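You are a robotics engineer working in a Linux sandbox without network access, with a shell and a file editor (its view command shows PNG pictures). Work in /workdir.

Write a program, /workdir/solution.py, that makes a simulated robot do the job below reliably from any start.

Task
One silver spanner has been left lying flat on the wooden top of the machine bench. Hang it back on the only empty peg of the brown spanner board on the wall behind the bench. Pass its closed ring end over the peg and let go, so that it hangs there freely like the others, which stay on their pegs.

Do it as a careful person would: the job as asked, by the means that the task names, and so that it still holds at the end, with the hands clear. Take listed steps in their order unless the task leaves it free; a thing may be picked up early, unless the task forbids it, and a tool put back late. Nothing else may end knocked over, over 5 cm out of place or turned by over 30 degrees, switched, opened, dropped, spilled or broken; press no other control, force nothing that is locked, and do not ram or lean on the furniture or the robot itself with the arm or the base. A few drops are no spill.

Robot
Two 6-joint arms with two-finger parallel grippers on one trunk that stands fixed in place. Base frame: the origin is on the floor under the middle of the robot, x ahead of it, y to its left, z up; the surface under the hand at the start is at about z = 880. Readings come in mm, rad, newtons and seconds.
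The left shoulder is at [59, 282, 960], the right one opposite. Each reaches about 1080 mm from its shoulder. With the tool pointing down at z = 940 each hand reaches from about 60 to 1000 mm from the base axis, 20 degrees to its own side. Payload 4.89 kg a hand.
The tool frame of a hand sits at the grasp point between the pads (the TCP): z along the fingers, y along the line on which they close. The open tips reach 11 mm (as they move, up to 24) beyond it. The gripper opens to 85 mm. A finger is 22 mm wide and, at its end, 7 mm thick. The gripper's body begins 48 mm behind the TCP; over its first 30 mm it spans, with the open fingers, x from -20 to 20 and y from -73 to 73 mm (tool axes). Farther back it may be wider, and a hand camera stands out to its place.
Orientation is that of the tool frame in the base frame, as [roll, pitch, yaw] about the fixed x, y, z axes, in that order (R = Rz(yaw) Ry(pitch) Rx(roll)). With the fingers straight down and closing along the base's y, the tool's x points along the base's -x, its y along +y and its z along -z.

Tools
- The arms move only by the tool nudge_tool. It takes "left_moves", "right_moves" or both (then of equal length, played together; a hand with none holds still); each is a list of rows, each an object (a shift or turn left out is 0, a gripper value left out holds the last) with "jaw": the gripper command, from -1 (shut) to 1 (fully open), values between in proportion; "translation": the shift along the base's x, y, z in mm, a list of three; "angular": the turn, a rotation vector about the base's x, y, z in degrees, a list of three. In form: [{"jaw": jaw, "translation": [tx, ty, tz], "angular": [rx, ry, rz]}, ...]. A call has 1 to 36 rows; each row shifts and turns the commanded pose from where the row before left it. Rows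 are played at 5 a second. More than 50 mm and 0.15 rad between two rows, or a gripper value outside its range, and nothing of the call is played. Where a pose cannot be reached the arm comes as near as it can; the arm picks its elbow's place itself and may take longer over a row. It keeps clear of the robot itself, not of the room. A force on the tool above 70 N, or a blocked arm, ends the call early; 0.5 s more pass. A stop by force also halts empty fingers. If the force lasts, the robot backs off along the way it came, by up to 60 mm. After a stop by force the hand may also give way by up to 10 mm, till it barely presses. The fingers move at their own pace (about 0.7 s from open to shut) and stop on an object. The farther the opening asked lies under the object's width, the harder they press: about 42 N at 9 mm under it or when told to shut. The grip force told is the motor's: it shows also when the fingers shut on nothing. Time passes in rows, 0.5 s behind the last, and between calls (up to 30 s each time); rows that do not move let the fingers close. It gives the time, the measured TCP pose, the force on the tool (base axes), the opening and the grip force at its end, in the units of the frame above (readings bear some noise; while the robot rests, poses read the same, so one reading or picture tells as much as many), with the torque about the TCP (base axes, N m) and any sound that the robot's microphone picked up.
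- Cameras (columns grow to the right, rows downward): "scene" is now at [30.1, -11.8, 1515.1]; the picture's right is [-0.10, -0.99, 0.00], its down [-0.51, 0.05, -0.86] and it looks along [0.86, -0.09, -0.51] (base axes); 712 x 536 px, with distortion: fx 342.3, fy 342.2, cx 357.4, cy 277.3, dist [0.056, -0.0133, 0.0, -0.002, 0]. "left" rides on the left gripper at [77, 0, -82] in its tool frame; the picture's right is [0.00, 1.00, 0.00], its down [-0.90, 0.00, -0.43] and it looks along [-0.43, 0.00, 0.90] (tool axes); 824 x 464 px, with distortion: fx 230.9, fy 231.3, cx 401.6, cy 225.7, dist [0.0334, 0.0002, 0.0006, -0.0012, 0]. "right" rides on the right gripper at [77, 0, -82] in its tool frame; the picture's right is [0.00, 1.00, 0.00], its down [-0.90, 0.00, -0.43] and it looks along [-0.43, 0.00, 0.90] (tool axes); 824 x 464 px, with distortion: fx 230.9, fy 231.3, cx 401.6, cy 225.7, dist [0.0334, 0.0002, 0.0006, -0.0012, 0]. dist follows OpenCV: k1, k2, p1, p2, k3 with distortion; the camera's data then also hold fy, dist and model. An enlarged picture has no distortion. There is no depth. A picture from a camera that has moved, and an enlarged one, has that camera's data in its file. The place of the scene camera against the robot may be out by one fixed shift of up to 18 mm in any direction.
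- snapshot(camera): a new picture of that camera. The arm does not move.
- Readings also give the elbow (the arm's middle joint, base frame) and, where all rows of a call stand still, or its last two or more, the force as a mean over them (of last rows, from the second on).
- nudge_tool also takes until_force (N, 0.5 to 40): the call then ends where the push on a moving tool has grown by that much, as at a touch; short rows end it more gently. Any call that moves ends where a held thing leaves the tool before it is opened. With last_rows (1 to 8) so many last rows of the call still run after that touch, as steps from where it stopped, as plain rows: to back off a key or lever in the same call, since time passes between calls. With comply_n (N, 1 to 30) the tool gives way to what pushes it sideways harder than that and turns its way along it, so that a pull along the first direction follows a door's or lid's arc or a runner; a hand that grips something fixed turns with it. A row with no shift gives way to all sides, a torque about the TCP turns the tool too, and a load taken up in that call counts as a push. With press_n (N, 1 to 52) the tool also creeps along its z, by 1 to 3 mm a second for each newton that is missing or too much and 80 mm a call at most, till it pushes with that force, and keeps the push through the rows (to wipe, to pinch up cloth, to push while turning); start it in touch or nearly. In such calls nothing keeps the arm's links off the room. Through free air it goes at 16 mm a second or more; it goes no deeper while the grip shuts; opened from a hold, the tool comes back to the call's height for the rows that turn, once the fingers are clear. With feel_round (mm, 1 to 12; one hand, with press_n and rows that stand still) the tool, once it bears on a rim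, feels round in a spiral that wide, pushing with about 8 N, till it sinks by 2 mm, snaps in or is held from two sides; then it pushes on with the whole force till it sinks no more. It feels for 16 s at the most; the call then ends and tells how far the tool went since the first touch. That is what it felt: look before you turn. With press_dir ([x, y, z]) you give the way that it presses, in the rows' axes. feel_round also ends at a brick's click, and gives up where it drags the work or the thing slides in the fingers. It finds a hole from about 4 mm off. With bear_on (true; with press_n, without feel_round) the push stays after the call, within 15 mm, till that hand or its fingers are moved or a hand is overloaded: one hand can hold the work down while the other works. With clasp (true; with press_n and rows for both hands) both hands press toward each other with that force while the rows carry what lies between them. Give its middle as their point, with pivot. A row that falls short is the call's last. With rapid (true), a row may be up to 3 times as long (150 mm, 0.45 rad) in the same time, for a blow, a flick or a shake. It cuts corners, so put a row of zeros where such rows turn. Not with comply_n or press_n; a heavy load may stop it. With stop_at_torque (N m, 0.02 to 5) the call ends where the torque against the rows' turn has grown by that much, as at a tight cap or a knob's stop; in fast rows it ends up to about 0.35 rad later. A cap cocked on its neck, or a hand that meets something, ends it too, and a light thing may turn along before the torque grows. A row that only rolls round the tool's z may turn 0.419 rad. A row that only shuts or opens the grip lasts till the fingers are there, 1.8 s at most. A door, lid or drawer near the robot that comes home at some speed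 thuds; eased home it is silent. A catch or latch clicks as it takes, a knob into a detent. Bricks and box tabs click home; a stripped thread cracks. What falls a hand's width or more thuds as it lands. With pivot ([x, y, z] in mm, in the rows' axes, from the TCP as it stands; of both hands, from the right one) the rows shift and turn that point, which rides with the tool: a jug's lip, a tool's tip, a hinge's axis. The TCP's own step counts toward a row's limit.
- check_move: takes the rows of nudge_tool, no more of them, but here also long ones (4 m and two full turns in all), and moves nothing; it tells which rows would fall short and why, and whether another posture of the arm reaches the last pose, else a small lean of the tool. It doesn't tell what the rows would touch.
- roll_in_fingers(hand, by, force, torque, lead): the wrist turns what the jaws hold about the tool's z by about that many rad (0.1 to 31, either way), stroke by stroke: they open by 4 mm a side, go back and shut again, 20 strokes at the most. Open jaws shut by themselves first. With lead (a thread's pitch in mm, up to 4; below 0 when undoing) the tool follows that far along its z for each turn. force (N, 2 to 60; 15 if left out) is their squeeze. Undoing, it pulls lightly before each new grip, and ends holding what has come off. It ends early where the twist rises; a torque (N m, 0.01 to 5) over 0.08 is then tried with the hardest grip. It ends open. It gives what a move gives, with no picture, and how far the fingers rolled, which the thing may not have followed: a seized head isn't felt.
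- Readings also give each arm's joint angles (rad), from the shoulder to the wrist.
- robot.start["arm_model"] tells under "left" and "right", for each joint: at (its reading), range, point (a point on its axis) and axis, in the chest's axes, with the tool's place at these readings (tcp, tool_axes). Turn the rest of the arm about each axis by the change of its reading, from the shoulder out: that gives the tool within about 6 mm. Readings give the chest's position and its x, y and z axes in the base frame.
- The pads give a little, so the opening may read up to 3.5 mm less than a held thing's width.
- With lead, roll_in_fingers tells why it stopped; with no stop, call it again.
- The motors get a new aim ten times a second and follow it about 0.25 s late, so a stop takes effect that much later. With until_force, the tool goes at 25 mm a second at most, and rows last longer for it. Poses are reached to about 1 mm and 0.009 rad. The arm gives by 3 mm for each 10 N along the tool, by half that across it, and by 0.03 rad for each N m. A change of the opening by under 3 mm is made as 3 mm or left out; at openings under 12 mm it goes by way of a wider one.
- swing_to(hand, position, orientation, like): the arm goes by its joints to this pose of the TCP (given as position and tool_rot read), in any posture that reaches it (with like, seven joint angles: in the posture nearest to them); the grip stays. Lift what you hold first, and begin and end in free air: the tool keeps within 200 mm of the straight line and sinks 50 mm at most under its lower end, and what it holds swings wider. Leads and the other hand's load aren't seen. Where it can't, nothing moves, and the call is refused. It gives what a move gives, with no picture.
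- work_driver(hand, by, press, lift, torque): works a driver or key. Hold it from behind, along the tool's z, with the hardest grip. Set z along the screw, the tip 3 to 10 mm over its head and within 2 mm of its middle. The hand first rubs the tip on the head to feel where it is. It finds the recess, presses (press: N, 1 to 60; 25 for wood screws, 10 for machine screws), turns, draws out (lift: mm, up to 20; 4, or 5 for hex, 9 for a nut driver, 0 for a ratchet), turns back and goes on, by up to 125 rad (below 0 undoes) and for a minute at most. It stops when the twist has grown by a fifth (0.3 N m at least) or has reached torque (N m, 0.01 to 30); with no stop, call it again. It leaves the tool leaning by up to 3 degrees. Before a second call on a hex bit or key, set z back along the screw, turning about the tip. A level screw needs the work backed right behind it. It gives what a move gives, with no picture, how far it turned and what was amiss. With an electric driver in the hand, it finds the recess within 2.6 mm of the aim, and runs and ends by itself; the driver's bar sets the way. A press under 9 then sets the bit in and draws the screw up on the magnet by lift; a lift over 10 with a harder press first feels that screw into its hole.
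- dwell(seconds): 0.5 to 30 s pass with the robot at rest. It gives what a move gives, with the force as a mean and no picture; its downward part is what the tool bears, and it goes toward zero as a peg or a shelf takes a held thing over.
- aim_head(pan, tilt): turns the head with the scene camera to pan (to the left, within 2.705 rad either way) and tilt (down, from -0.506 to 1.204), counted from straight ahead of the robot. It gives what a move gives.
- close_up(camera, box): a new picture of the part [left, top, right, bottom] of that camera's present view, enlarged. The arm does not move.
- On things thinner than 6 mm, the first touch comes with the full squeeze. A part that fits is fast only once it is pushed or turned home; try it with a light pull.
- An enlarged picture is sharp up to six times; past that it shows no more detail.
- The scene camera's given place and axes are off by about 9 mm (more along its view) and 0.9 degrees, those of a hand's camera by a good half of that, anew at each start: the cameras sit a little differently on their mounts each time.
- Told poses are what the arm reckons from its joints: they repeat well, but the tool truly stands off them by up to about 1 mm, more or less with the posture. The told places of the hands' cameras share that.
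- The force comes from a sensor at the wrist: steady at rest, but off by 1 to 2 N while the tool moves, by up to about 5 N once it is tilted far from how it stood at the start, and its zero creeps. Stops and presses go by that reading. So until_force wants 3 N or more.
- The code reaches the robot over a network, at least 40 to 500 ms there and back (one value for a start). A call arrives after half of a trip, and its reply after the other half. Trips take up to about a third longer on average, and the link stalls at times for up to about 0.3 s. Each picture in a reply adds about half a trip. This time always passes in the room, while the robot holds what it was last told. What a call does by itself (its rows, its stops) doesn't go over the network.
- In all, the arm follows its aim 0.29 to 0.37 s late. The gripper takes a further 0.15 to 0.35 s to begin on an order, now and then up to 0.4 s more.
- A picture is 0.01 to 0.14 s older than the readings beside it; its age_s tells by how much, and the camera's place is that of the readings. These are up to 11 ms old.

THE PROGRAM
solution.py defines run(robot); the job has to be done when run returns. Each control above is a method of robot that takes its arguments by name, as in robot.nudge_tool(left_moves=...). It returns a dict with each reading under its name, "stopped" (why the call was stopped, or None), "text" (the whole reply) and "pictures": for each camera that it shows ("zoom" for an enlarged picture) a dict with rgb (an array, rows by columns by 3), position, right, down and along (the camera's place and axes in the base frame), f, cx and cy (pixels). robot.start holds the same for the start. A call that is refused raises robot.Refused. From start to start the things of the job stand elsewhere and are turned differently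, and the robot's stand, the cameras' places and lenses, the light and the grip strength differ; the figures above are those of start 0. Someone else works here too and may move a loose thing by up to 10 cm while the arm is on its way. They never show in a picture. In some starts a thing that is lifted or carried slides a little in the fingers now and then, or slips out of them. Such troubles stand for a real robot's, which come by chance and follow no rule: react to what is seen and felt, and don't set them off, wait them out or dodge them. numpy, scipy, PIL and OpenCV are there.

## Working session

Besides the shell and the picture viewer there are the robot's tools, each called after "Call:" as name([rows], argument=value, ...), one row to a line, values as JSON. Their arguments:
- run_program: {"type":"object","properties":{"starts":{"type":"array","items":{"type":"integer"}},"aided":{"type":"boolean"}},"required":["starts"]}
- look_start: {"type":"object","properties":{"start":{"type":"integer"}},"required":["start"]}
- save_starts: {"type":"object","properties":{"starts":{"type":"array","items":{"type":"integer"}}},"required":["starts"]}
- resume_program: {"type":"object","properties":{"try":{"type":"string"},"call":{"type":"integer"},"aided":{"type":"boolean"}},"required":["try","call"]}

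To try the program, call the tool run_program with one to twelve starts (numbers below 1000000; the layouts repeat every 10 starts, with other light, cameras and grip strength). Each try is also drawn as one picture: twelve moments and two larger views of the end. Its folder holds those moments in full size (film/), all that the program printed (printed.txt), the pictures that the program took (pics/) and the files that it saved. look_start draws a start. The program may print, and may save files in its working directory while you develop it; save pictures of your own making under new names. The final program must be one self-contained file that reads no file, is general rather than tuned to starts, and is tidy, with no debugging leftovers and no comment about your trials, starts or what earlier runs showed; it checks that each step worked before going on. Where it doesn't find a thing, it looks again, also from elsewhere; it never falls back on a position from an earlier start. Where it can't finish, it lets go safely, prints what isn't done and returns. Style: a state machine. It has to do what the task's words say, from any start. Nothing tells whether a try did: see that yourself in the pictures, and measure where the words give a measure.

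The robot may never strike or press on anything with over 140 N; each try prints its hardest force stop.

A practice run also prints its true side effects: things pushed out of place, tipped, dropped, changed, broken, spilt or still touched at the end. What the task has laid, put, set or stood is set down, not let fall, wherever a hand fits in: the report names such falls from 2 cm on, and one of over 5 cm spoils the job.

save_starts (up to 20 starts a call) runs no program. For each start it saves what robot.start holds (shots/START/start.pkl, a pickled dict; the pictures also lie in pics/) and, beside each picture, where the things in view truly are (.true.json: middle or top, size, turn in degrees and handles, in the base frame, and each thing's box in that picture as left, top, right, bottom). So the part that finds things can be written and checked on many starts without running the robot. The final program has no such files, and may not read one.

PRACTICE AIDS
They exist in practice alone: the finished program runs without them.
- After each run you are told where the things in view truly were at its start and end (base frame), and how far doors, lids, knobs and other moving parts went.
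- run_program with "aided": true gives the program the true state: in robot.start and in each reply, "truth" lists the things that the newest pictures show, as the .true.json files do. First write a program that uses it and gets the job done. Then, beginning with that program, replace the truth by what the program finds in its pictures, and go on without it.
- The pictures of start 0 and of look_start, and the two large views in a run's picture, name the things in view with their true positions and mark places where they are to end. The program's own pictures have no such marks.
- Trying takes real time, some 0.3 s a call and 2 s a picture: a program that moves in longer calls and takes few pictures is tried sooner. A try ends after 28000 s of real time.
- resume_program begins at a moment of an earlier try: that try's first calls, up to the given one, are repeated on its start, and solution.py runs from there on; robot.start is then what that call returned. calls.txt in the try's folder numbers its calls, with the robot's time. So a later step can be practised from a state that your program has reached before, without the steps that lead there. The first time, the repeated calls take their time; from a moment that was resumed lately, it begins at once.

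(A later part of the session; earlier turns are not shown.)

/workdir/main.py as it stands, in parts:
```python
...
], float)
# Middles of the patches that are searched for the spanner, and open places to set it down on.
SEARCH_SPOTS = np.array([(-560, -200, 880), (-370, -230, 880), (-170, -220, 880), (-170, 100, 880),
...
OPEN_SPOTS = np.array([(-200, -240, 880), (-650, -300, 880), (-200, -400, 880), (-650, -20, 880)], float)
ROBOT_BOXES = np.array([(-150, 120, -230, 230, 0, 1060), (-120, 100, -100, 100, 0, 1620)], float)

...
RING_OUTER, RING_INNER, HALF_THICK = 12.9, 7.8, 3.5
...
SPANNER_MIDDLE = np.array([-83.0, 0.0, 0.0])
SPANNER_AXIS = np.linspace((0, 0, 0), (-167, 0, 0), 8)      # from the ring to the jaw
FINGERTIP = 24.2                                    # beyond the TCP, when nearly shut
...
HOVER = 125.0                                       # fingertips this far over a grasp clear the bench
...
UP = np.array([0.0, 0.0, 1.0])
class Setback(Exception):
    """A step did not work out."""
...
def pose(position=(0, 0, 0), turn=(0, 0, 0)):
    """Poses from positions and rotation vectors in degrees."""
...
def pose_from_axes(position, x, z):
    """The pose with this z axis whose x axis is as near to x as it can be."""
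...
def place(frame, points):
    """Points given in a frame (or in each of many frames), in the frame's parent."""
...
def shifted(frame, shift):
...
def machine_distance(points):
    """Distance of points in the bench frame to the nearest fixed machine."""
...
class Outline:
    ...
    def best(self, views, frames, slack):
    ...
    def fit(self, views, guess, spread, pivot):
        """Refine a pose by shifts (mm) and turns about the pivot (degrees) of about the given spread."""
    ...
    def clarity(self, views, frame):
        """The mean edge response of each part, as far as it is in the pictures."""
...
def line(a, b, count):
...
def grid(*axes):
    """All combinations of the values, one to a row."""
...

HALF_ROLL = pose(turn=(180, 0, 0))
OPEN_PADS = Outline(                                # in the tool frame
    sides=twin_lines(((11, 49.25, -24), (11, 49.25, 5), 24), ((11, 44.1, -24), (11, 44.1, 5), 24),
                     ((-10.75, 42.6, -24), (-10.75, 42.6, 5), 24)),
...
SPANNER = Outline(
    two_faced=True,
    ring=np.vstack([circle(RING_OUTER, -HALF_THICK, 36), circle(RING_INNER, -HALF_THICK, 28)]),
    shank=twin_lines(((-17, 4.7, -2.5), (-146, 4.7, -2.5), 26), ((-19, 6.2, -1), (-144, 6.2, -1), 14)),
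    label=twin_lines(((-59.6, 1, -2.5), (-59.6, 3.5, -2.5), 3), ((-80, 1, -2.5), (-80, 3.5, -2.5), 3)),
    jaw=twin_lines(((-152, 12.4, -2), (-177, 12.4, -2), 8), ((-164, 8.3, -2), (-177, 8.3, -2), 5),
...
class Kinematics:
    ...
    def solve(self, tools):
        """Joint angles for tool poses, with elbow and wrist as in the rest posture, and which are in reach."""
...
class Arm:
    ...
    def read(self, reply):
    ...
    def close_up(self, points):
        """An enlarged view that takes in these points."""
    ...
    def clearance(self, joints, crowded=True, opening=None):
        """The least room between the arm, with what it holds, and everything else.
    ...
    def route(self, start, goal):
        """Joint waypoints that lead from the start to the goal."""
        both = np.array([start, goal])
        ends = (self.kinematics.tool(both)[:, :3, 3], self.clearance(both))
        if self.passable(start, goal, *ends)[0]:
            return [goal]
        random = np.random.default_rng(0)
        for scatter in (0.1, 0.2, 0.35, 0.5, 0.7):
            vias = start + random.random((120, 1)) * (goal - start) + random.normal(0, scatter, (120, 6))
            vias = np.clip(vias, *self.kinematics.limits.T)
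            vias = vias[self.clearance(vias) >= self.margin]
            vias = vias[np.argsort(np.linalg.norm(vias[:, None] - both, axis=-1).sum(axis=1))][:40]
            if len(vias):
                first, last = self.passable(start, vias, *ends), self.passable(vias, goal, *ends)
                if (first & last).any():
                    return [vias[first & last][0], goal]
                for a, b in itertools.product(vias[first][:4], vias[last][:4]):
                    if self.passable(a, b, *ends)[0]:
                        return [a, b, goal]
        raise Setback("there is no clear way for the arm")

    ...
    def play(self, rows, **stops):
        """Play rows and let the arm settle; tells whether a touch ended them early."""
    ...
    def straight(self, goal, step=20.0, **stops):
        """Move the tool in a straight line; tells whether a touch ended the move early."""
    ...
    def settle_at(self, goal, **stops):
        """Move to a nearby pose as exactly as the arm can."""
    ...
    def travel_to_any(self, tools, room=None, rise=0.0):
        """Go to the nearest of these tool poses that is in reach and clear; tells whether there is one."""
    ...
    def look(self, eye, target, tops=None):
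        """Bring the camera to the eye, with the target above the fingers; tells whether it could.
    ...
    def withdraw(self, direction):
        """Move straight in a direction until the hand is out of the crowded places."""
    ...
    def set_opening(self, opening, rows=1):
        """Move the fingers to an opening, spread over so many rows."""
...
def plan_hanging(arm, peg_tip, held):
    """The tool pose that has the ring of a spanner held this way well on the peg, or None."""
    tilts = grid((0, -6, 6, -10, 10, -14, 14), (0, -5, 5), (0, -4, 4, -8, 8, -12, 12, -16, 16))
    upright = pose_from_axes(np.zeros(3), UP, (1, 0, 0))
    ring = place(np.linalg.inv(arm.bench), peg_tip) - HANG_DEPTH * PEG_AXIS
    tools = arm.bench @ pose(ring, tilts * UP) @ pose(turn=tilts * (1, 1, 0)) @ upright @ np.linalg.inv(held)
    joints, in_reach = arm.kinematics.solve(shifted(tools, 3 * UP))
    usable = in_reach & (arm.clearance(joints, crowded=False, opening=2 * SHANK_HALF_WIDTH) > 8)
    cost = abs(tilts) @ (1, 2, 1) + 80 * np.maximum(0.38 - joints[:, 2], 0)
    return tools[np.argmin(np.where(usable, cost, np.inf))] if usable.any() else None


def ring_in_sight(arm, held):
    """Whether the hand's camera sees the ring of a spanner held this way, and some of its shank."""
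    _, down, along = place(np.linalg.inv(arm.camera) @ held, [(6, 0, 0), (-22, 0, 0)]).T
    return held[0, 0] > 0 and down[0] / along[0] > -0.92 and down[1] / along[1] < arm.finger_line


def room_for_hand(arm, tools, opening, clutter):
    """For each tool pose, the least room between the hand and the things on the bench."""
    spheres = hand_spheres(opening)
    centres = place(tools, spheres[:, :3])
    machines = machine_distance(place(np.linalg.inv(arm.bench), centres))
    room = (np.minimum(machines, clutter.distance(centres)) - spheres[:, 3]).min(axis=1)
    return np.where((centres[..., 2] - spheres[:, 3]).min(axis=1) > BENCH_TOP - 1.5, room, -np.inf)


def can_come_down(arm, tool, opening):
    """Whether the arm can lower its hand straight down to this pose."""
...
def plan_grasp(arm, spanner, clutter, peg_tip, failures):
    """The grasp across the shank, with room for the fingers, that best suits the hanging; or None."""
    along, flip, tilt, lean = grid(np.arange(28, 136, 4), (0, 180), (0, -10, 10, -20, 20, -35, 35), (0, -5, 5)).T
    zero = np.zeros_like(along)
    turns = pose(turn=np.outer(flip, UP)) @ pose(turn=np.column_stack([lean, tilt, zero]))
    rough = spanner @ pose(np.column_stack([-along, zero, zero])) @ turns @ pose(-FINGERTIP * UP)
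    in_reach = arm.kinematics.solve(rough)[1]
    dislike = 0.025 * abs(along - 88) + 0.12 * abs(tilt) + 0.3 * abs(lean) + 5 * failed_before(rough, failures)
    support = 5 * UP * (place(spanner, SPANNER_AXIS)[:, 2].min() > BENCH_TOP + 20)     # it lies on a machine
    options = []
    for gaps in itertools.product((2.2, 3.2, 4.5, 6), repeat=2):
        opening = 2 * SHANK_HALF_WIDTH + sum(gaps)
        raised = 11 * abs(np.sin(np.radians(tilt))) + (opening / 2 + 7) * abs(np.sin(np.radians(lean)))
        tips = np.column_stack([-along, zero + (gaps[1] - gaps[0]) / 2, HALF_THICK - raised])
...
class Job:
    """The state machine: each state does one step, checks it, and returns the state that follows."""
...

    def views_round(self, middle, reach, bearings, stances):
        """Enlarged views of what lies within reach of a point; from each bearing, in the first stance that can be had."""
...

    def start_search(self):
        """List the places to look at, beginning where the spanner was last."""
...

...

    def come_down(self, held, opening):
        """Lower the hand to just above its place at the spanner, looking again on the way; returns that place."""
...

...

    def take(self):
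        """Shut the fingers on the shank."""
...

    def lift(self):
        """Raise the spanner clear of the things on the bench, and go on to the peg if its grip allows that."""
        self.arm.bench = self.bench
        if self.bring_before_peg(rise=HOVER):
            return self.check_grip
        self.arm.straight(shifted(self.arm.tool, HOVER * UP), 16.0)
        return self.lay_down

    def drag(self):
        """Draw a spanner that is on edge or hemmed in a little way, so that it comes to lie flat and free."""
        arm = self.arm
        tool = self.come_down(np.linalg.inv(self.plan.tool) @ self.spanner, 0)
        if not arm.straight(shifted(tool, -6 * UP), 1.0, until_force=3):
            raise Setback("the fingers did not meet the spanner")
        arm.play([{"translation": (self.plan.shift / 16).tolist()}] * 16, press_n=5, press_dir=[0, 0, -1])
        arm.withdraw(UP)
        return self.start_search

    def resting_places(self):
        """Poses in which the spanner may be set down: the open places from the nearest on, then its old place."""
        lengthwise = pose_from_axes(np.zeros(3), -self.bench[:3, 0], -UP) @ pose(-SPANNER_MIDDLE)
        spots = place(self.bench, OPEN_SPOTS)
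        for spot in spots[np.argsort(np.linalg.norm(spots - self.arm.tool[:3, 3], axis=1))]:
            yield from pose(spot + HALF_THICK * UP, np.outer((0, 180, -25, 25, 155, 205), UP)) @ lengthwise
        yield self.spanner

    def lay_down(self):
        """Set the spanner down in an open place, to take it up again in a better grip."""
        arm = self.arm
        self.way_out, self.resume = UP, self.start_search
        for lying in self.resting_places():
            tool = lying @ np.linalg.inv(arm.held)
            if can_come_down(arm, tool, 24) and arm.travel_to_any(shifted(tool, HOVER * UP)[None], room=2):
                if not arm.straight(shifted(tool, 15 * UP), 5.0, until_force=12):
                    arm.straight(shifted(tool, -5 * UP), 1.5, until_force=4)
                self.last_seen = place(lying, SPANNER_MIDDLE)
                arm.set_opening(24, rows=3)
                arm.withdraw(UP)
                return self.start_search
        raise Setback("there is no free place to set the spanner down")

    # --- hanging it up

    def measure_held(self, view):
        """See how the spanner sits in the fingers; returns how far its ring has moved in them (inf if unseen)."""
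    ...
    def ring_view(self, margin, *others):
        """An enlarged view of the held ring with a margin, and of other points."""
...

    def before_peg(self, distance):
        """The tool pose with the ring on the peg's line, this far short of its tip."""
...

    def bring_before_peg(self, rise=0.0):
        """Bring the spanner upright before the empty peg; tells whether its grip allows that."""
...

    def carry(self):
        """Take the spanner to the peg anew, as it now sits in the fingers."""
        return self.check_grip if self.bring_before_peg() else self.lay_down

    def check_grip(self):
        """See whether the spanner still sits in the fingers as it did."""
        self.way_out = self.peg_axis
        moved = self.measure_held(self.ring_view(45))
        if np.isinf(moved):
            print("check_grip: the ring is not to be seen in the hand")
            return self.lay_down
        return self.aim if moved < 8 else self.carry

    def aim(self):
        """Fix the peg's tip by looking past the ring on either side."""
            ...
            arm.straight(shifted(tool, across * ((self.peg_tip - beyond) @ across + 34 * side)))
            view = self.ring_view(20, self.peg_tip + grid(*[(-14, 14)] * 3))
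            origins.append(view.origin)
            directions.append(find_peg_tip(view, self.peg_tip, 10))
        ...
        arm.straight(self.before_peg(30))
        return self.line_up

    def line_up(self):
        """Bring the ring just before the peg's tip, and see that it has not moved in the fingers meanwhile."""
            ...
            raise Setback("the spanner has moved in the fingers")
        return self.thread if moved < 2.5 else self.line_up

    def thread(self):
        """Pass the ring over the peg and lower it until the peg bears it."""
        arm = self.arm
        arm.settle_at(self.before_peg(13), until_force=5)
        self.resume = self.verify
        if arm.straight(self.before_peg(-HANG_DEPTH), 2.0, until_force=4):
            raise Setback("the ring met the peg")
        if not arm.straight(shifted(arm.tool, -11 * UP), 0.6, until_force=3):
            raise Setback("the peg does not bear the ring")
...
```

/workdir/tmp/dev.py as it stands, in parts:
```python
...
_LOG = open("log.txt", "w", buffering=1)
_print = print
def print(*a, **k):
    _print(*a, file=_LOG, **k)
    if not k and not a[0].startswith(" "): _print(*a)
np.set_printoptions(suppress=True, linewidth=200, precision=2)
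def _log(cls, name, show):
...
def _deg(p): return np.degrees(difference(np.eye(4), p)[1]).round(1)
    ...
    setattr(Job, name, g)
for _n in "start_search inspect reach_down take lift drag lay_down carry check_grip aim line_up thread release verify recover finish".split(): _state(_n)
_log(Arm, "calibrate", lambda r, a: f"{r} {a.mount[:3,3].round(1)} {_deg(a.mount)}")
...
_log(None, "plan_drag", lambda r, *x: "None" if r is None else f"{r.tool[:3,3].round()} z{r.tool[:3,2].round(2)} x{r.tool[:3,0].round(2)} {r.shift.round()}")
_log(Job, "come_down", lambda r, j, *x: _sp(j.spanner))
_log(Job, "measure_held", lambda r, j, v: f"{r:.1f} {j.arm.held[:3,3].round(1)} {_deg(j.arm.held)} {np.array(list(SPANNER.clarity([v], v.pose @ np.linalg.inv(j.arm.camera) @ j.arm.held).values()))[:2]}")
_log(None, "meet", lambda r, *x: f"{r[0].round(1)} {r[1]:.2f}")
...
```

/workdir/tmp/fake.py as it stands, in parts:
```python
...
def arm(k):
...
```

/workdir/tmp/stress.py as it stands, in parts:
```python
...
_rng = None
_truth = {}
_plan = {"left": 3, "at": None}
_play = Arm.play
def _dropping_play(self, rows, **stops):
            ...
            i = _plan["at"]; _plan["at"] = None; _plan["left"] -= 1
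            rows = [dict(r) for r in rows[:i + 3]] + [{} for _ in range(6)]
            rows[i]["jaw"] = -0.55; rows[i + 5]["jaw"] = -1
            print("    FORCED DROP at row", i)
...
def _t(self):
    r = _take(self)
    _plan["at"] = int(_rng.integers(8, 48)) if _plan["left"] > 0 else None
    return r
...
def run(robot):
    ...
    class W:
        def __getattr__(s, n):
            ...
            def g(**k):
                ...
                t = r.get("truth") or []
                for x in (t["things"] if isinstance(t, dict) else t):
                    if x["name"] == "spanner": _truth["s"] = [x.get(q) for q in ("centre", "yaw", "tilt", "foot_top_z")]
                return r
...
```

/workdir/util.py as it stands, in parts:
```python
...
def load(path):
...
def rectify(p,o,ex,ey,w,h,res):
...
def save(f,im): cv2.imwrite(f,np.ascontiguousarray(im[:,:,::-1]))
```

```bash
cd /workdir && ls runs/018_start0/pics | grep png | sed -n 1,24p | tr '\n' ' '; ls runs/018_start1/pics | grep png | tr '\n' ' '; grep -n "close_up" runs/018_start0/calls.txt | sed -n 12,18p
```

```text
000_left.png 000_right.png 000_scene.png 001_zoom.png 004_zoom.png 007_zoom.png 012_zoom.png 015_zoom.png 017_zoom.png 021_zoom.png 024_zoom.png 027_zoom.png 031_zoom.png 035_zoom.png 040_zoom.png 043_zoom.png 052_zoom.png 059_zoom.png 061_zoom.png 064_zoom.png 068_zoom.png 072_zoom.png 074_zoom.png 077_zoom.png 000_left.png 000_right.png 000_scene.png 001_zoom.png 004_zoom.png 007_zoom.png 011_zoom.png 013_zoom.png 016_zoom.png 020_zoom.png 023_zoom.png 026_zoom.png 030_zoom.png 032_zoom.png 038_zoom.png 041_zoom.png 053_zoom.png 055_zoom.png 058_zoom.png 061_zoom.png 31:31 75.3 s close_up
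33:33 80.4 s close_up
40:40 100.8 s close_up
45:45 115.1 s close_up
47:47 117.8 s close_up
49:49 122.1 s close_up
52:52 136.1 s close_up
```

```bash
cd /workdir && P=runs/018_start0/pics; Q=runs/018_start1/pics; python3 tmp/mont.py tmp/m.png 2 700 $P/052_zoom.png $Q/053_zoom.png $Q/061_zoom.png $P/064_zoom.png
```

```text
(no output)
```

View /workdir/tmp/m.png

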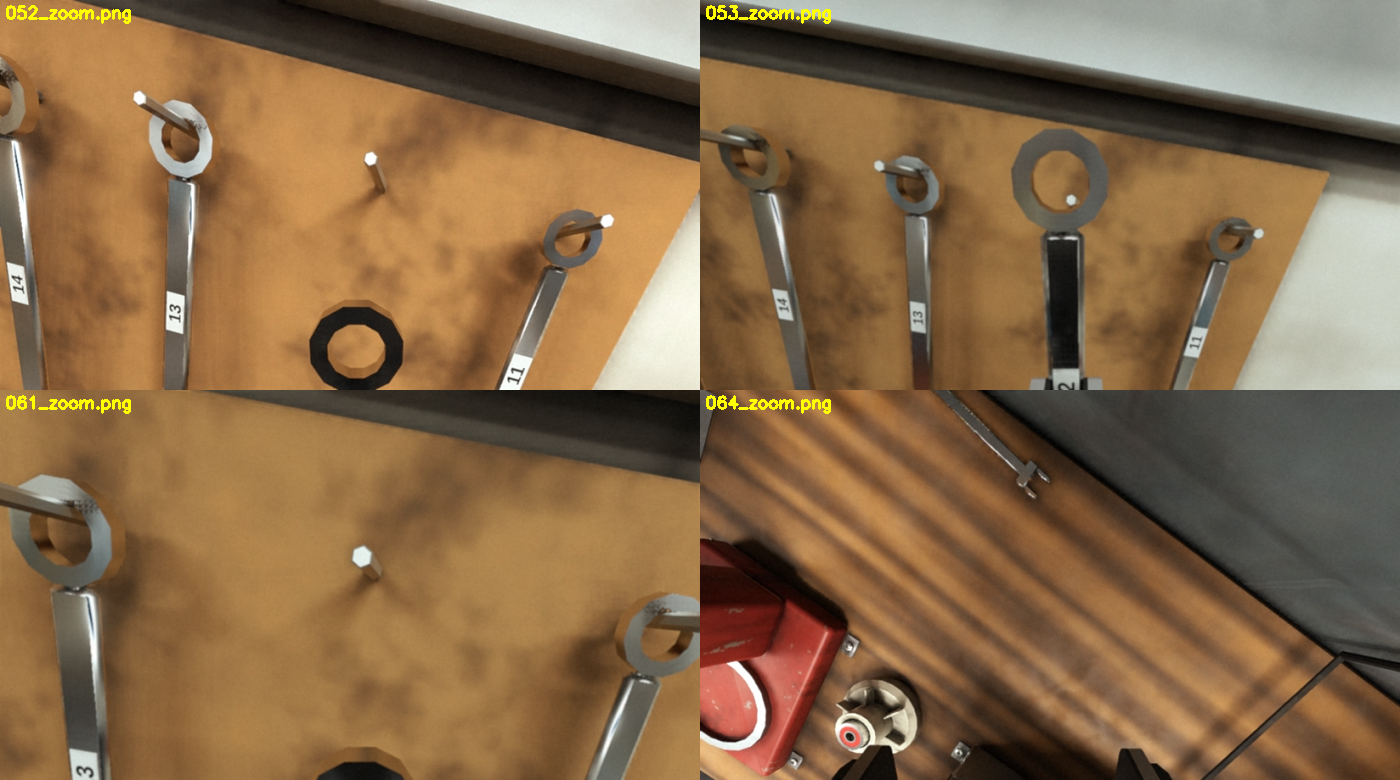

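```bash
cd /workdir && df -h . | tail -1; grep -h "calibrate\|read_board" runs/018_start0/log.txt | head -3; cat > tmp/t_wall.py <<'E'
import sys; sys.path.insert(0,'/workdir/tmp')
from fake import *
import util,glob,cv2
ims=[]
for n in ('059','061','064','068','072','074'):
    p=util.load(f'/workdir/runs/018_start0/pics/{n}_zoom.png')
    im=util.rectify(p,(1040,200,880),(0,-1,0),(-1,0,0),500,140,1.0).copy()
    cv2.line(im,(0,52),(30,52),(0,255,0),1); cv2.line(im,(470,52),(499,52),(0,255,0),1)
    ims.append(im)
util.save('/workdir/tmp/m.png',cv2.resize(np.vstack([np.hstack(ims[i:i+2]) for i in (0,2,4)]),None,fx=1.4,fy=1.4))
a,bench,tip=arm(1)
a.held=M.pose((8.5,.6,44.4),(0,-40,0))
lengthwise = M.pose_from_axes(np.zeros(3), -bench[:3, 0], -M.UP) @ M.pose(-M.SPANNER_MIDDLE)
for spot in M.place(bench,M.OPEN_SPOTS):
    for l in M.pose(spot+3.5*M.UP,np.outer((0,180),M.UP))@lengthwise:
        tool=l@np.linalg.inv(a.held)
        j,ok=a.kinematics.solve(M.shifted(tool,np.outer(np.linspace(5,125,8),M.UP)))
        print(spot,tool[:3,2].round(2),ok.all(),j[0],a.clearance(j[-1],opening=24).round(),a.clearance(j,crowded=False,opening=24).round())
E
python3 tmp/t_wall.py
```

```text
/dev/vda        252G  2.6G   79G   4% /
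    calibrate True [ 5.4  0.3 -5. ] [ 0.1  0.2 -0.8] (1.1s)
    read_board [988.8 148.7] -0.1 peg 6 (0.3s)
[ 788. -142.  880.] [-0.64  0.   -0.77] False [0.17 1.28 0.2  0.66 1.46 0.11] -343.0 [ -72.  -82. -221.  -92. -150. -237. -305. -343.]
[ 788. -142.  880.] [ 0.64 -0.   -0.77] True [ 0.22  0.72  1.51  2.92  1.71 -2.97] 19.0 [-67. -65. -63. -45. -28. -11.   6.  23.]
[ 338. -202.  880.] [-0.64  0.   -0.77] True [0.21 0.05 2.12 1.47 1.44 0.16] 19.0 [-7.  5.  7. 13. 20. 28. 34. 36.]
[ 338. -202.  880.] [ 0.64 -0.   -0.77] True [ 0.4  -0.06  2.7   3.29  1.83 -2.83] 19.0 [-23. -23. -23. -17.  -4.  11.  27.  34.]
[ 788. -302.  880.] [-0.64  0.   -0.77] False [-0.02  1.03  0.57  0.9   1.58 -0.02] -87.0 [-14. -14. -15. -18. -24. -36. -53. -78.]
[ 788. -302.  880.] [ 0.64 -0.   -0.77] False [-0.03  0.63  1.68  3.01  1.55  3.12] 11.0 [-97. -92. -75. -57. -40. -23.  -6.  11.]
[338.  78. 880.] [-0.64  0.   -0.77] True [0.7  0.45 1.61 1.49 1.15 0.57] -36.0 [-44. -49. -49. -49. -49. -49. -40. -36.]
[338.  78. 880.] [ 0.64 -0.   -0.77] True [ 0.98  0.38  2.03  2.85  2.14 -2.29] 19.0 [-10.   0.   8.  18.  23.  23.  23.  23.]
```

View /workdir/tmp/m.png

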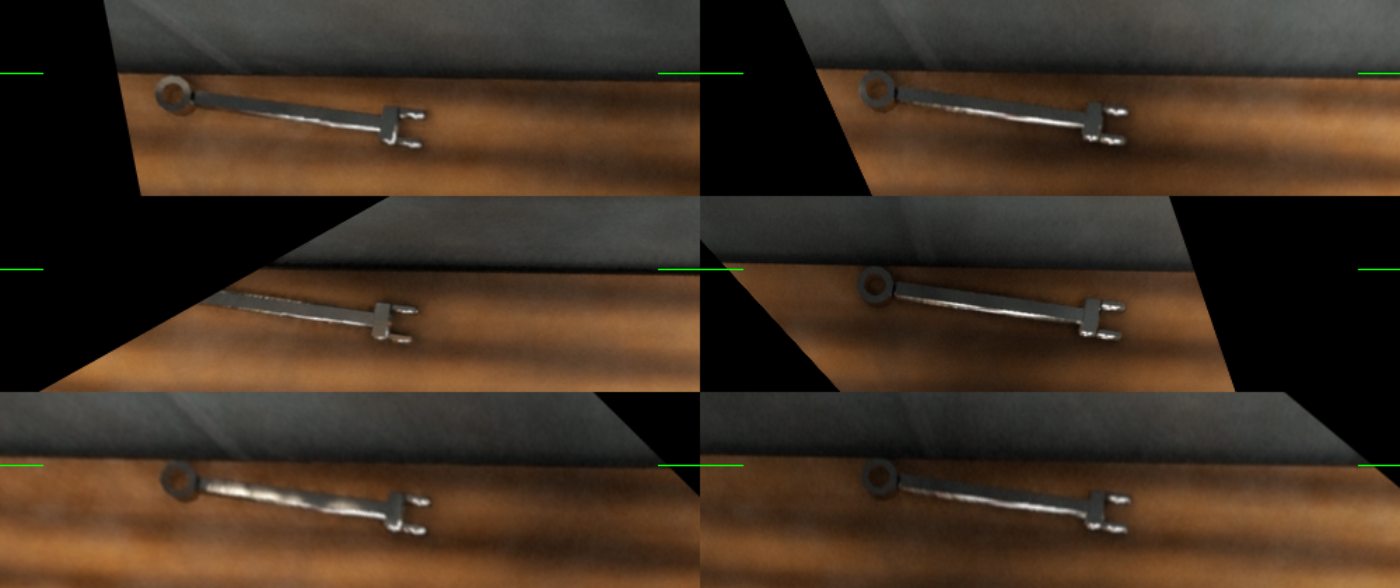

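```bash
cd /workdir && cat > tmp/t_up.py <<'E'
import sys; sys.path.insert(0,'/workdir/tmp')
from fake import *
for k in (0,2,5):
    a,bench,tip=arm(k)
    print('layout',k,'hang L:',[(L,None if (h:=M.plan_hanging(a,tip,M.pose((L,0,20.7)))) is None else (np.degrees(np.arcsin(h[2,2])).round().item(),a.kinematics.solve(h[None])[0][0][2].round(2).item())) for L in (22,30,40,60,88,130)])
    a.held=M.pose((88,0,20.7))
    for x in (-560,-480,-400,-320,-240):
        row=[]
        for y in (-300,-260,-220,-180):
            g=M.grid(np.arange(1080,1460,20),(0,-15,15,-30,30),(0,15))
            tools=bench@M.pose(np.column_stack([0*g[:,0]+x,0*g[:,0]+y,g[:,0]]),np.outer(g[:,1],M.UP))@M.pose(turn=np.outer(g[:,2],(0,1,0)))@M.pose_from_axes(np.zeros(3),M.UP,(1,0,0))@M.pose(turn=(0,0,14))
            j,ok=a.kinematics.solve(tools); ok&=a.clearance(j)>=27
            row.append(tuple(int(v) for v in g[np.argmax(ok)]) if ok.any() else None)
        print(x,row)
E
python3 tmp/t_up.py
```

```text
layout 0 hang L: [(22, None), (30, None), (40, None), (60, None), (88, (0.0, 0.33)), (130, (0.0, 0.48))]
-560 [(1140, 30, 15), (1100, 30, 15), (1100, 30, 15), (1100, 30, 15)]
-480 [(1120, -30, 15), (1100, -15, 15), (1100, 0, 15), (1100, 0, 15)]
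-400 [(1180, 30, 15), (1180, -30, 0), (1180, -15, 15), (1200, 0, 15)]
-320 [(1200, -30, 15), (1180, -30, 15), (1180, -15, 15), (1200, 0, 15)]
-240 [(1200, -15, 15), (1200, -15, 15), (1200, 0, 15), (1200, 0, 15)]
layout 2 hang L: [(22, None), (30, None), (40, (0.0, 0.24)), (60, (0.0, 0.36)), (88, (0.0, 0.44)), (130, (0.0, 0.65))]
-560 [(1140, 15, 0), (1160, -15, 0), (1100, 30, 15), (1100, 30, 15)]
-480 [(1120, -30, 15), (1100, -15, 15), (1100, 0, 15), (1100, 0, 15)]
-400 [(1140, 15, 15), (1180, 15, 15), (1180, -15, 15), (1200, 0, 15)]
-320 [(1200, -30, 15), (1180, -30, 15), (1200, 0, 15), (1200, 0, 15)]
-240 [(1200, -15, 15), (1200, -15, 15), (1200, 0, 15), (1200, 0, 15)]
layout 5 hang L: [(22, (0.0, 0.25)), (30, (0.0, 0.33)), (40, (0.0, 0.41)), (60, (0.0, 0.43)), (88, (0.0, 0.44)), (130, (0.0, 0.65))]
-560 [(1120, 0, 15), (1100, 0, 15), (1100, 0, 15), (1100, 0, 15)]
-480 [(1140, 15, 15), (1160, 0, 15), (1120, -15, 15), (1100, -15, 15)]
-400 [(1220, -15, 15), (1200, -15, 15), (1180, -15, 0), (1200, 0, 15)]
-320 [(1180, -30, 15), (1180, -30, 15), (1180, -15, 15), (1200, 0, 15)]
-240 [(1180, -30, 15), (1200, 0, 15), (1180, -15, 15), (1200, 0, 15)]
```

```bash
cd /workdir && python3 - <<'E'
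s=open('main.py').read()
def rep(a,b,n=1):
    global s
    assert s.count(a)==n,(s.count(a),a)
    s=s.replace(a,b)
def cut(a,b):
    global s
    i=s.index(a); j=s.index(b,i); s=s[:i]+s[j:]
def between(a,b,new):
    global s
    i=s.index(a); j=s.index(b,i); s=s[:i]+new+s[j:]

between('# Middles of the patches','ROBOT_BOXES','''# Middles of the patches that are searched for the spanner.
SEARCH_SPOTS = np.array([(-560, -200, 880), (-370, -230, 880), (-170, -220, 880), (-170, 100, 880),
                         (-170, -520, 880), (-640, -560, 880), (-560, 170, 880), (-450, -500, 1086)], float)
# Open places to set it down on, and places between the machines where it can be turned upright.
OPEN_SPOTS = np.array([(-200, -260, 880), (-200, -400, 880), (-170, -140, 880)], float)
TURNING_SPOTS = np.array(list(itertools.product((-400, -340), (-220, -260), (1200, 1230, 1280))), float)
''')
rep('''    cost = abs(tilts) @ (1, 2, 1) + 80 * np.maximum(0.38 - joints[:, 2], 0)
''','''    cost = abs(tilts) @ (1, 2, 1) + 80 * np.maximum(0.38 - joints[:, 2], 0) + 2 * abs(joints[:, 5] - arm.joints[5])
''')
between('def ring_in_sight','def room_for_hand','''def ring_in_sight(arm, held):
    """Whether the hand's camera sees most of the ring of a spanner held this way."""
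    _, down, along = place(np.linalg.inv(arm.camera) @ held, [(6, 0, 0), (-6, 0, 0)]).T
    return held[0, 0] > 0 and down[0] / along[0] > -0.92 and down[1] / along[1] < arm.finger_line


''')
rep('0.025 * abs(along - 88)','0.025 * abs(along - 96)')

between('    def views_round(self','    def start_search','''    def in_sight(self, eye, target):
        """Whether no machine stands between an eye and a point on or near the bench."""
        return machine_distance(place(np.linalg.inv(self.bench), np.linspace(eye, target, 40)[:-6])).min() > 0

    def views_round(self, middle, reach, bearings, stances):
        """Enlarged views of what lies within reach of a point, one from each bearing.

        Each is taken from the first stance (aside, height) that can be had, if need be farther from the wall.
        """
        region, views = middle + grid((-reach, reach), (-reach, reach), (0,)), []
        for outward in (self.bench @ pose(turn=np.outer(bearings, UP)))[:, :3, 0]:
            eyes = [middle + aside * outward + height * UP - back * self.bench[:3, 0]
                    for back in (0, 110, 220) for aside, height in stances]
            if any(self.in_sight(eye, middle) and self.arm.look(eye, middle) for eye in eyes):
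                views.append(self.arm.close_up(region))
        return views

''')
between('    def come_down(self','    def take(self):','''    def hover(self, tool, opening):
        """Bring the hand over a pose at the spanner, which counts as a failure unless it ends in a hold."""
        self.way_out = UP
        self.failures.append(tool)
        self.arm.set_opening(opening)
        if not self.arm.travel_to_any(shifted(tool, HOVER * UP)[None], room=2):
            raise Setback("the hand cannot get over the spanner")

    def lower(self, tool, height, step):
        """Go straight to a height over a tool pose, without touching anything."""
        if self.arm.straight(shifted(tool, height * UP), step, until_force=5):
            raise Setback("the hand met something on its way down")

    def look_again(self):
        """See that the spanner still lies where it did, and correct its place by what the hand's camera shows."""
        view = self.arm.close_up(place(self.spanner, grid((25, -180), (-25, 25), (0,))))
        spanner = SPANNER.fit([view], self.spanner, (1.5, 1.5, 0, 0, 0, 1), SPANNER_MIDDLE)
        parts = SPANNER.clarity([view], spanner)
        moved = np.linalg.norm(place(spanner, SPANNER_AXIS) - place(self.spanner, SPANNER_AXIS), axis=1).max()
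        if min(parts["shank"], max(parts["ring"], parts["jaw"])) < 0.15 or moved > 5:
            raise Setback("the spanner is no longer where it was seen")
        self.spanner = spanner

    def reach_down(self):
        """Lower the fingers on either side of the shank till they touch what it lies on."""
        arm, grasp = self.arm, np.linalg.inv(self.plan.held)
        self.hover(self.spanner @ grasp, self.plan.opening)
        self.look_again()
        self.lower(self.spanner @ grasp, 45.0, 5.0)
        self.look_again()
        tool = self.spanner @ grasp
        arm.settle_at(shifted(tool, 40 * UP), until_force=6)
        self.lower(tool, 8.0, 3.0)
        arm.straight(shifted(tool, -3 * UP), 1.0, until_force=4)
        if arm.tool[2, 3] > tool[2, 3] + 2.5:
            raise Setback("the fingers came down on something")
        return self.take

''')
between('    def lift(self):','    # --- hanging it up','''    def lift(self):
        """Raise the spanner and turn it upright low over the bench; then it cannot slide off the fingertips."""
        arm = self.arm
        arm.bench = self.bench
        if self.can_hang():
            upright = shifted(self.hanging, place(self.bench, TURNING_SPOTS) - self.hanging[:3, 3])
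            if arm.travel_to_any(upright, rise=HOVER):
                return self.carry
        arm.straight(shifted(arm.tool, HOVER * UP), 16.0)
        return self.carry

    def drag(self):
        """Draw a spanner that is on edge or hemmed in a little way, so that it comes to lie flat and free."""
        arm, (tool, shift) = self.arm, self.plan
        self.hover(tool, 0)
        self.lower(tool, 8.0, 4.0)
        if not arm.straight(shifted(tool, -6 * UP), 1.0, until_force=3):
            raise Setback("the fingers did not meet the spanner")
        arm.play([{"translation": (shift / 16).tolist()}] * 16, press_n=5, press_dir=[0, 0, -1])
        arm.withdraw(UP)
        return self.start_search

    def lay_down(self):
        """Set the spanner down in an open place, to take it up again in a better grip.

        If it is askew in the fingers, the bench turns it level as the hand comes down.
        """
        arm = self.arm
        self.way_out, self.resume = UP, self.start_search
        level = pose_from_axes((arm.held[0, 3], 0, FINGERTIP - HALF_THICK), arm.held[:3, 0], UP)
        for spot, way in itertools.product(place(self.bench, OPEN_SPOTS), (1, -1)):
            lying = pose_from_axes(spot + HALF_THICK * UP, way * self.bench[:3, 1], -UP) @ pose(-SPANNER_MIDDLE)
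            tool = lying @ np.linalg.inv(level)
            if can_come_down(arm, tool, 24) and arm.travel_to_any(shifted(tool, np.outer((1, 2), HOVER * UP)), room=2):
                if not arm.straight(shifted(tool, 12 * UP), 5.0, until_force=15):
                    arm.straight(shifted(tool, -2 * UP), 1.0, until_force=10)
                self.last_seen = spot
                arm.set_opening(24, rows=3)
                arm.withdraw(UP)
                return self.start_search
        raise Setback("there is no free place to set the spanner down")

''')
between('    def measure_held(self','    def before_peg','''    def measure_held(self):
        """See how the spanner sits in the fingers; returns how far its ring has moved in them (inf if unseen)."""
        arm = self.arm
        along, tilt = grid(np.arange(20, 145, 1.5), np.arange(-40, 41, 2.5)).T
        between_pads = arm.held[:3, 3] - arm.held[:3, 0] * arm.held[0, 3] / arm.held[0, 0]
        ways = pose(between_pads[2] * UP, np.outer(tilt, (0, 1, 0))) @ pose(np.outer(along, (1, 0, 0)))
        round_ring = place(arm.held, grid((28, -50), (-28, 28), (0,)))
        for region, within in ((round_ring, 12), (ways[:, :3, 3], np.inf)):
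            view = arm.close_up(place(arm.tool, region))
            tool = view.pose @ np.linalg.inv(arm.camera)
            spanner = SPANNER.fit([view], SPANNER.best([view], tool @ ways, 0.8), (1.5, 1, 1.5, 1, 1, 0.7), np.zeros(3))
            held = np.linalg.inv(tool) @ spanner
            moved = np.linalg.norm(held[:3, 3] - arm.held[:3, 3])
            if SPANNER.clarity([view], spanner)["ring"] > 0.35 and moved < within:
                arm.held = held
                return moved
        return np.inf

    def can_hang(self):
        """Plan the hanging for the spanner as it sits in the fingers; tells whether there is a way."""
        arm = self.arm
        self.hanging = plan_hanging(arm, self.peg_tip, arm.held) if ring_in_sight(arm, arm.held) else None
        return self.hanging is not None

''')
between('    def bring_before_peg','    def aim(self):','''    def carry(self):
        """Bring the spanner before the empty peg, and see whether it still sits in the fingers as it did."""
        self.resume = self.start_search
        if not (self.can_hang() and self.arm.travel_to_any(self.before_peg(60)[None], room=12)):
            return self.lay_down
        self.way_out = self.peg_axis
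        moved = self.measure_held()
        if np.isinf(moved):
            print("carry: the ring is not to be seen in the hand")
            return self.lay_down
        return self.aim if moved < 3 else self.carry

''')
rep('''            view = self.ring_view(20, self.peg_tip + grid(*[(-14, 14)] * 3))
''','''            view = arm.close_up(self.peg_tip + grid(*[(-25, 25)] * 3))
''')
between('''        return self.line_up

    def line_up''','''        self.resume = self.verify
''','''        return self.thread

    def thread(self):
        """Pass the ring over the peg and lower it until the peg bears it."""
        arm = self.arm
        arm.settle_at(self.before_peg(13), until_force=5)
        if self.measure_held() > 3:
            raise Setback("the spanner has moved in the fingers")
        arm.settle_at(self.before_peg(13), until_force=5)
''')
open('main.py','w').write(s)

d=open('tmp/dev.py').read()
d=d.replace("carry check_grip aim line_up thread","carry aim thread")
d='\n'.join(l for l in d.split('\n') if not l.startswith('_log(Job, "come_down"') and not l.startswith('_log(Job, "measure_held"'))
d=d.replace('''    if not k and not a[0].startswith(" "): _print(*a)''','''    if not k and not a[0].startswith(" ") and (not QUIET or a[0].startswith(("Done", "Not"))): _print(*a)''').replace('_print = print','QUIET = False\n_print = print')
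d+='''_log(Job, "measure_held", lambda r, j: f"{r:.1f} {j.arm.held[:3,3].round(1)} {_deg(j.arm.held)}")
import pickle as _pk
_REC, _truth = [], {}
def _dump(kind, views, **k):
    _REC.append(dict(kind=kind, views=[(v.pose, v.finger_line) for v in views], truth=_truth.get("s"), **k))
    _pk.dump(_REC, open("rec.pkl", "wb"))
_vr = Job.views_round
def _views_round(self, middle, reach, *a):
    views = _vr(self, middle, reach, *a)
    _dump("round", views, middle=middle, reach=reach, guess=self.spanner, bench=self.bench, mount=self.arm.mount,
          wood=self.wood_warmth, peg_tip=self.peg_tip, failures=list(self.failures))
    return views
Job.views_round = _views_round
'''
open('tmp/dev.py','w').write(d)
t=open('tmp/stress.py').read()
t=t.replace('_truth = {}\n','QUIET = True\nJob.MOST_VISITS = 16\n').replace('''                for x in (t["things"] if isinstance(t, dict) else t):
                    if x["name"] == "spanner":''','''                for x in (t["things"] if isinstance(t, dict) else t):
                    if x["name"] == "spanner" and x["centre"][2] < 1300:''').replace('''            rows[i]["jaw"] = -0.55; rows[i + 5]["jaw"] = -1''','''            rows[i]["jaw"] = -0.25; rows[i + 5]["jaw"] = -1''').replace("rows[:i + 3]] + [{} for _ in range(6)]","rows[:i + 3]] + [{} for _ in range(9)]").replace("_rng.integers(8, 48)","_rng.integers(*WHEN)")
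open('tmp/stress.py','w').write(t)
E
cat > tmp/t_route.py <<'E'
import sys; sys.path.insert(0,'/workdir/tmp')
from fake import *
import time
for k,c,yaw in [(0,(331,-11),33),(2,(368,-50),90),(3,(373,0),90),(5,(732,-378),45),(6,(366,-62),-74),(8,(493,-50),90),(9,(397,-63),76),(1,(788,-162),0)]:
  for flip in (0,180):
    a,bench,tip=arm(k)
    h=np.radians(yaw+90+flip)
    sp=M.pose_from_axes((*c,883.5),(np.cos(h),np.sin(h),0),-M.UP)@M.pose(-M.SPANNER_MIDDLE)
    held=M.pose((84,0,20.7)); tool=sp@np.linalg.inv(held); a.held=held
    q,ok=a.kinematics.solve(M.shifted(tool,125*M.UP)[None]); a.joints=q[0]
    hang=M.plan_hanging(a,tip,held); ring=M.place(hang,held[:3,3]); pre=M.shifted(hang,tip+60*bench[:3,:3]@M.PEG_AXIS-ring)
    up=M.shifted(hang,M.place(bench,M.TURNING_SPOTS)-hang[:3,3])
    j,ok=a.kinematics.solve(up); j=j[ok&(a.clearance(j)>=25)]
    u=j[np.argmin(np.linalg.norm((j-a.joints)*(2,2,2,1,1,1),axis=1))]
    g,ok2=a.kinematics.solve(pre[None])
    t=time.time()
    r=a.route(q[0],u); r2=a.route(u,g[0])
    f=lambda r:' '.join(f"{M.place(np.linalg.inv(bench),a.kinematics.tool(w)[:3,3]).round()} {a.kinematics.tool(w)[2,2]:.1f}" for w in r)
    print(k,flip,len(j),'q6 %.1f %.1f'%(q[0][5],u[5]),f(r),'|',f(r2[:-1]),'%.1f'%(time.time()-t))
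E
python3 tmp/t_route.py
```

```text
Traceback (most recent call last):
  File "/workdir/tmp/t_route.py", line 14, in <module>
    u=j[np.argmin(np.linalg.norm((j-a.joints)*(2,2,2,1,1,1),axis=1))]
        ~~~~~~~~~^^^^^^^^^^^^^^^^^^^^^^^^^^^^^^^^^^^^^^^^^^^^^^^^^^^
ValueError: attempt to get argmin of an empty sequence
```

```bash
cd /workdir && python3 - <<'E'
s=open('main.py').read()
def rep(a,b,n=1):
    global s
    assert s.count(a)==n,(s.count(a),a)
    s=s.replace(a,b)
rep('''TURNING_SPOTS = np.array(list(itertools.product((-400, -340), (-220, -260), (1200, 1230, 1280))), float)
''','''TURNING_SPOTS = np.array(list(itertools.product((-420, -340), (-220, -260), (1200, 1230, 1280))), float)
''')
rep('''        if self.can_hang():
            upright = shifted(self.hanging, place(self.bench, TURNING_SPOTS) - self.hanging[:3, 3])
            if arm.travel_to_any(upright, rise=HOVER):
                return self.carry
        arm.straight(shifted(arm.tool, HOVER * UP), 16.0)
''','''        turns = grid((-13, 13), (0,), (0, -15, -30))
        upright = self.bench @ pose(TURNING_SPOTS[:, None], turns * UP) @ pose(turn=turns * (1, 0, 0)) @ UPRIGHT
        if not (self.can_hang() and arm.travel_to_any(upright.reshape(-1, 4, 4), rise=HOVER)):
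            arm.straight(shifted(arm.tool, HOVER * UP), 16.0)
''')
rep('''    upright = pose_from_axes(np.zeros(3), UP, (1, 0, 0))
''','')
rep('@ upright @ np.linalg.inv(held)','@ UPRIGHT @ np.linalg.inv(held)')
rep('''HALF_ROLL = pose(turn=(180, 0, 0))
''','''HALF_ROLL = pose(turn=(180, 0, 0))
UPRIGHT = pose_from_axes(np.zeros(3), UP, (1, 0, 0))        # of a hanging spanner, in the bench frame
''')
open('main.py','w').write(s)
t=open('tmp/t_route.py').read()
t=t.replace("up=M.shifted(hang,M.place(bench,M.TURNING_SPOTS)-hang[:3,3])","turns=M.grid((-13,13),(0,),(0,-15,-30)); up=(bench@M.pose(M.TURNING_SPOTS[:,None],turns*M.UP)@M.pose(turn=turns*(1,0,0))@M.UPRIGHT).reshape(-1,4,4)")
t=t.replace("    g,ok2=","    a.joints=u; hang=M.plan_hanging(a,tip,held); ring=M.place(hang,held[:3,3]); pre=M.shifted(hang,tip+60*bench[:3,:3]@M.PEG_AXIS-ring)\n    g,ok2=").replace("'q6 %.1f %.1f'%(q[0][5],u[5])","'q6 %.1f %.1f %.1f'%(q[0][5],u[5],g[0][5])")
open('tmp/t_route.py','w').write(t)
E
python3 tmp/t_route.py
```

```text
0 0 26 q6 1.7 2.9 3.0 [-446. -261. 1220.] -0.8 [-420. -220. 1280.] 0.0 |  0.9
0 180 26 q6 -1.4 -2.9 -3.0 [-519. -163. 1117.] -0.9 [-420. -220. 1280.] 0.0 | [-248. -214. 1388.] 0.0 0.7
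2 0 36 q6 0.6 2.9 3.0 [-364. -276. 1252.] -0.5 [-420. -220. 1280.] -0.0 |  0.8
2 180 36 q6 -2.5 -2.9 -3.0 [-497. -164. 1113.] -0.9 [-420. -220. 1280.] -0.0 | [-308. -232. 1421.] 0.1 0.7
3 0 26 q6 0.7 2.9 3.0 [-399. -265. 1223.] -0.8 [-340. -220. 1280.] -0.0 |  0.7
3 180 26 q6 -2.5 -2.9 -3.0 [-479. -188. 1164.] -0.9 [-340. -220. 1280.] -0.0 |  0.4
5 0 24 q6 0.6 2.9 3.0 [-226. -301. 1245.] -0.3 [-340. -220. 1280.] -0.0 |  0.3
5 180 24 q6 -2.5 -2.9 -3.0 [-250. -191. 1215.] -0.4 [-340. -220. 1280.] -0.0 |  0.3
6 0 36 q6 -2.8 -2.9 -3.0 [-499. -173. 1112.] -0.9 [-420. -220. 1280.] 0.0 | [-308. -233. 1421.] 0.1 0.7
6 180 36 q6 0.3 2.9 3.0 [-367. -283. 1252.] -0.5 [-420. -220. 1280.] 0.0 |  0.9
8 0 36 q6 0.5 2.9 3.0 [-232. -327. 1175.] -0.7 [-340. -220. 1280.] 0.0 |  0.6
8 180 36 q6 -2.7 -2.9 -3.0 [-450. -297. 1201.] -0.6 [-340. -220. 1280.] 0.0 |  1.3
9 0 36 q6 0.8 2.9 3.0 [-336. -382. 1309.] -0.1 [-340. -220. 1280.] -0.0 |  0.4
9 180 36 q6 -2.4 -2.9 -3.0 [-366. -271. 1309.] -0.3 [-340. -220. 1280.] -0.0 |  0.4
1 0 36 q6 1.7 2.9 3.0 [-162. -289. 1146.] -0.8 [-340. -260. 1280.] -0.0 | [-196. -271. 1382.] 0.0 0.7
1 180 36 q6 -1.4 -2.9 -3.0 [-162. -293. 1230.] -0.4 [-340. -260. 1280.] -0.0 | [-194. -261. 1382.] 0.0 0.7
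```

```bash
cd /workdir && python3 - <<'E'
s=open('main.py').read()
def rep(a,b,n=1):
    global s
    assert s.count(a)==n,(s.count(a),a)
    s=s.replace(a,b)
rep('''TURNING_SPOTS = np.array(list(itertools.product((-420, -340), (-220, -260), (1200, 1230, 1280))), float)
''','''TURNING_SPOTS = np.array([(-420, -220, 880), (-420, -260, 880), (-350, -220, 880), (-350, -260, 880)], float)
''')
rep('''        upright = self.bench @ pose(TURNING_SPOTS[:, None], turns * UP) @ pose(turn=turns * (1, 0, 0)) @ UPRIGHT
        if not (self.can_hang() and arm.travel_to_any(upright.reshape(-1, 4, 4), rise=HOVER)):
''','''        upright = self.bench @ pose(TURNING_SPOTS[:, None], turns * UP) @ pose(turn=turns * (1, 0, 0)) @ UPRIGHT
        layers = [shifted(upright.reshape(-1, 4, 4), height * UP) for height in (310, 340, 370, 410)]
        if not (self.can_hang() and any(arm.travel_to_any(layer, rise=HOVER) for layer in layers)):
''')
rep('''            vias = vias[np.argsort(np.linalg.norm(vias[:, None] - both, axis=-1).sum(axis=1))][:40]
''','''            tool_way = np.linalg.norm(self.kinematics.tool(vias)[:, None, :3, 3] - ends[0], axis=-1)
            vias = vias[np.argsort((np.linalg.norm(vias[:, None] - both, axis=-1) + tool_way / 150).sum(axis=1))][:40]
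''')
rep('''            vias = start + random.random((120, 1)) * (goal - start) + random.normal(0, scatter, (120, 6))
''','''            vias = start + random.random((300, 1)) * (goal - start) + random.normal(0, scatter, (300, 6))
''')
open('main.py','w').write(s)
t=open('tmp/t_route.py').read()
t=t.replace("    j,ok=a.kinematics.solve(up); j=j[ok&(a.clearance(j)>=25)]","    for hh in (310,340,370,410):\n        j,ok=a.kinematics.solve(M.shifted(up,hh*M.UP)); j=j[ok&(a.clearance(j)>=25)]\n        if len(j): break")
open('tmp/t_route.py','w').write(t)
E
python3 tmp/t_route.py; python3 - <<'E'
import sys; sys.path.insert(0,'/workdir/tmp')
from fake import *
a,b,t=arm(0)
try: print(a.kinematics.tool(np.zeros((0,6))).shape)
except Exception as e: print('ERR',e)
try: print(a.clearance(np.zeros((0,6))).shape)
except Exception as e: print('ERR',e)
E
```

```text
0 0 4 q6 1.7 2.9 3.0 [-673. -114. 1431.] -0.3 [-420. -220. 1190.] 0.0 | [-288. -203. 1318.] 0.0 2.4
0 180 4 q6 -1.4 -2.9 -3.0 [-451. -172. 1171.] -0.6 [-420. -220. 1190.] 0.0 | [-275. -199. 1322.] 0.1 0.9
2 0 5 q6 0.6 2.9 3.0 [-347. -295. 1277.] -0.6 [-420. -260. 1190.] 0.0 | [-291. -232. 1317.] 0.0 1.6
2 180 5 q6 -2.5 -2.9 -3.0 [-432. -205. 1130.] -0.9 [-420. -260. 1190.] 0.0 | [-289. -222. 1317.] 0.0 0.8
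3 0 4 q6 0.7 2.9 3.0 [-535. -192. 1108.] -0.8 [-554. -244. 1228.] -0.1 [-420. -220. 1190.] -0.0 | [-288. -203. 1318.] 0.0 1.6
3 180 4 q6 -2.5 -2.9 -3.0 [-544. -152. 1063.] -1.0 [-509. -167. 1164.] -0.6 [-420. -220. 1190.] -0.0 | [-275. -199. 1322.] 0.1 1.0
5 0 4 q6 0.6 2.9 3.0 [-310. -193. 1128.] -0.9 [-315. -253. 1208.] -0.1 [-350. -220. 1190.] 0.0 | [-260. -216. 1323.] 0.0 0.7
5 180 4 q6 -2.5 -2.9 -3.0 [-311. -193. 1128.] -0.9 [-350. -220. 1190.] 0.0 | [-258. -206. 1323.] 0.0 0.8
6 0 5 q6 -2.8 -2.9 -3.0 [-517. -195. 1104.] -0.9 [-420. -260. 1190.] 0.0 | [-289. -222. 1317.] 0.0 0.8
6 180 5 q6 0.3 2.9 3.0 [-510. -227. 1087.] -0.9 [-435. -243. 1194.] -0.4 [-420. -260. 1190.] 0.0 | [-291. -233. 1317.] 0.0 1.5
8 0 5 q6 0.5 2.9 3.0 [-396. -240. 1100.] -0.9 [-338. -234. 1213.] -0.0 [-350. -260. 1190.] 0.0 | [-285. -264. 1324.] 0.0 1.3
8 180 5 q6 -2.7 -2.9 -3.0 [-446. -179. 1057.] -1.0 [-406. -195. 1086.] -1.0 [-350. -260. 1190.] 0.0 | [-284. -259. 1324.] 0.0 0.8
9 0 5 q6 0.8 2.9 3.0 [-476. -267. 1197.] -0.6 [-350. -260. 1190.] 0.0 | [-285. -264. 1324.] 0.0 1.4
9 180 5 q6 -2.4 -2.9 -3.0 [-401. -227. 1132.] -0.9 [-350. -260. 1190.] 0.0 | [-284. -259. 1324.] 0.0 0.8
1 0 5 q6 1.7 2.9 3.0 [-219. -240. 1226.] -0.4 [-350. -260. 1190.] 0.0 | [-285. -264. 1324.] 0.0 0.9
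1 180 5 q6 -1.4 -2.9 -3.0 [-219. -239. 1226.] -0.4 [-350. -260. 1190.] 0.0 | [-284. -259. 1324.] 0.0 0.9
(0, 4, 4)
(0,)
```

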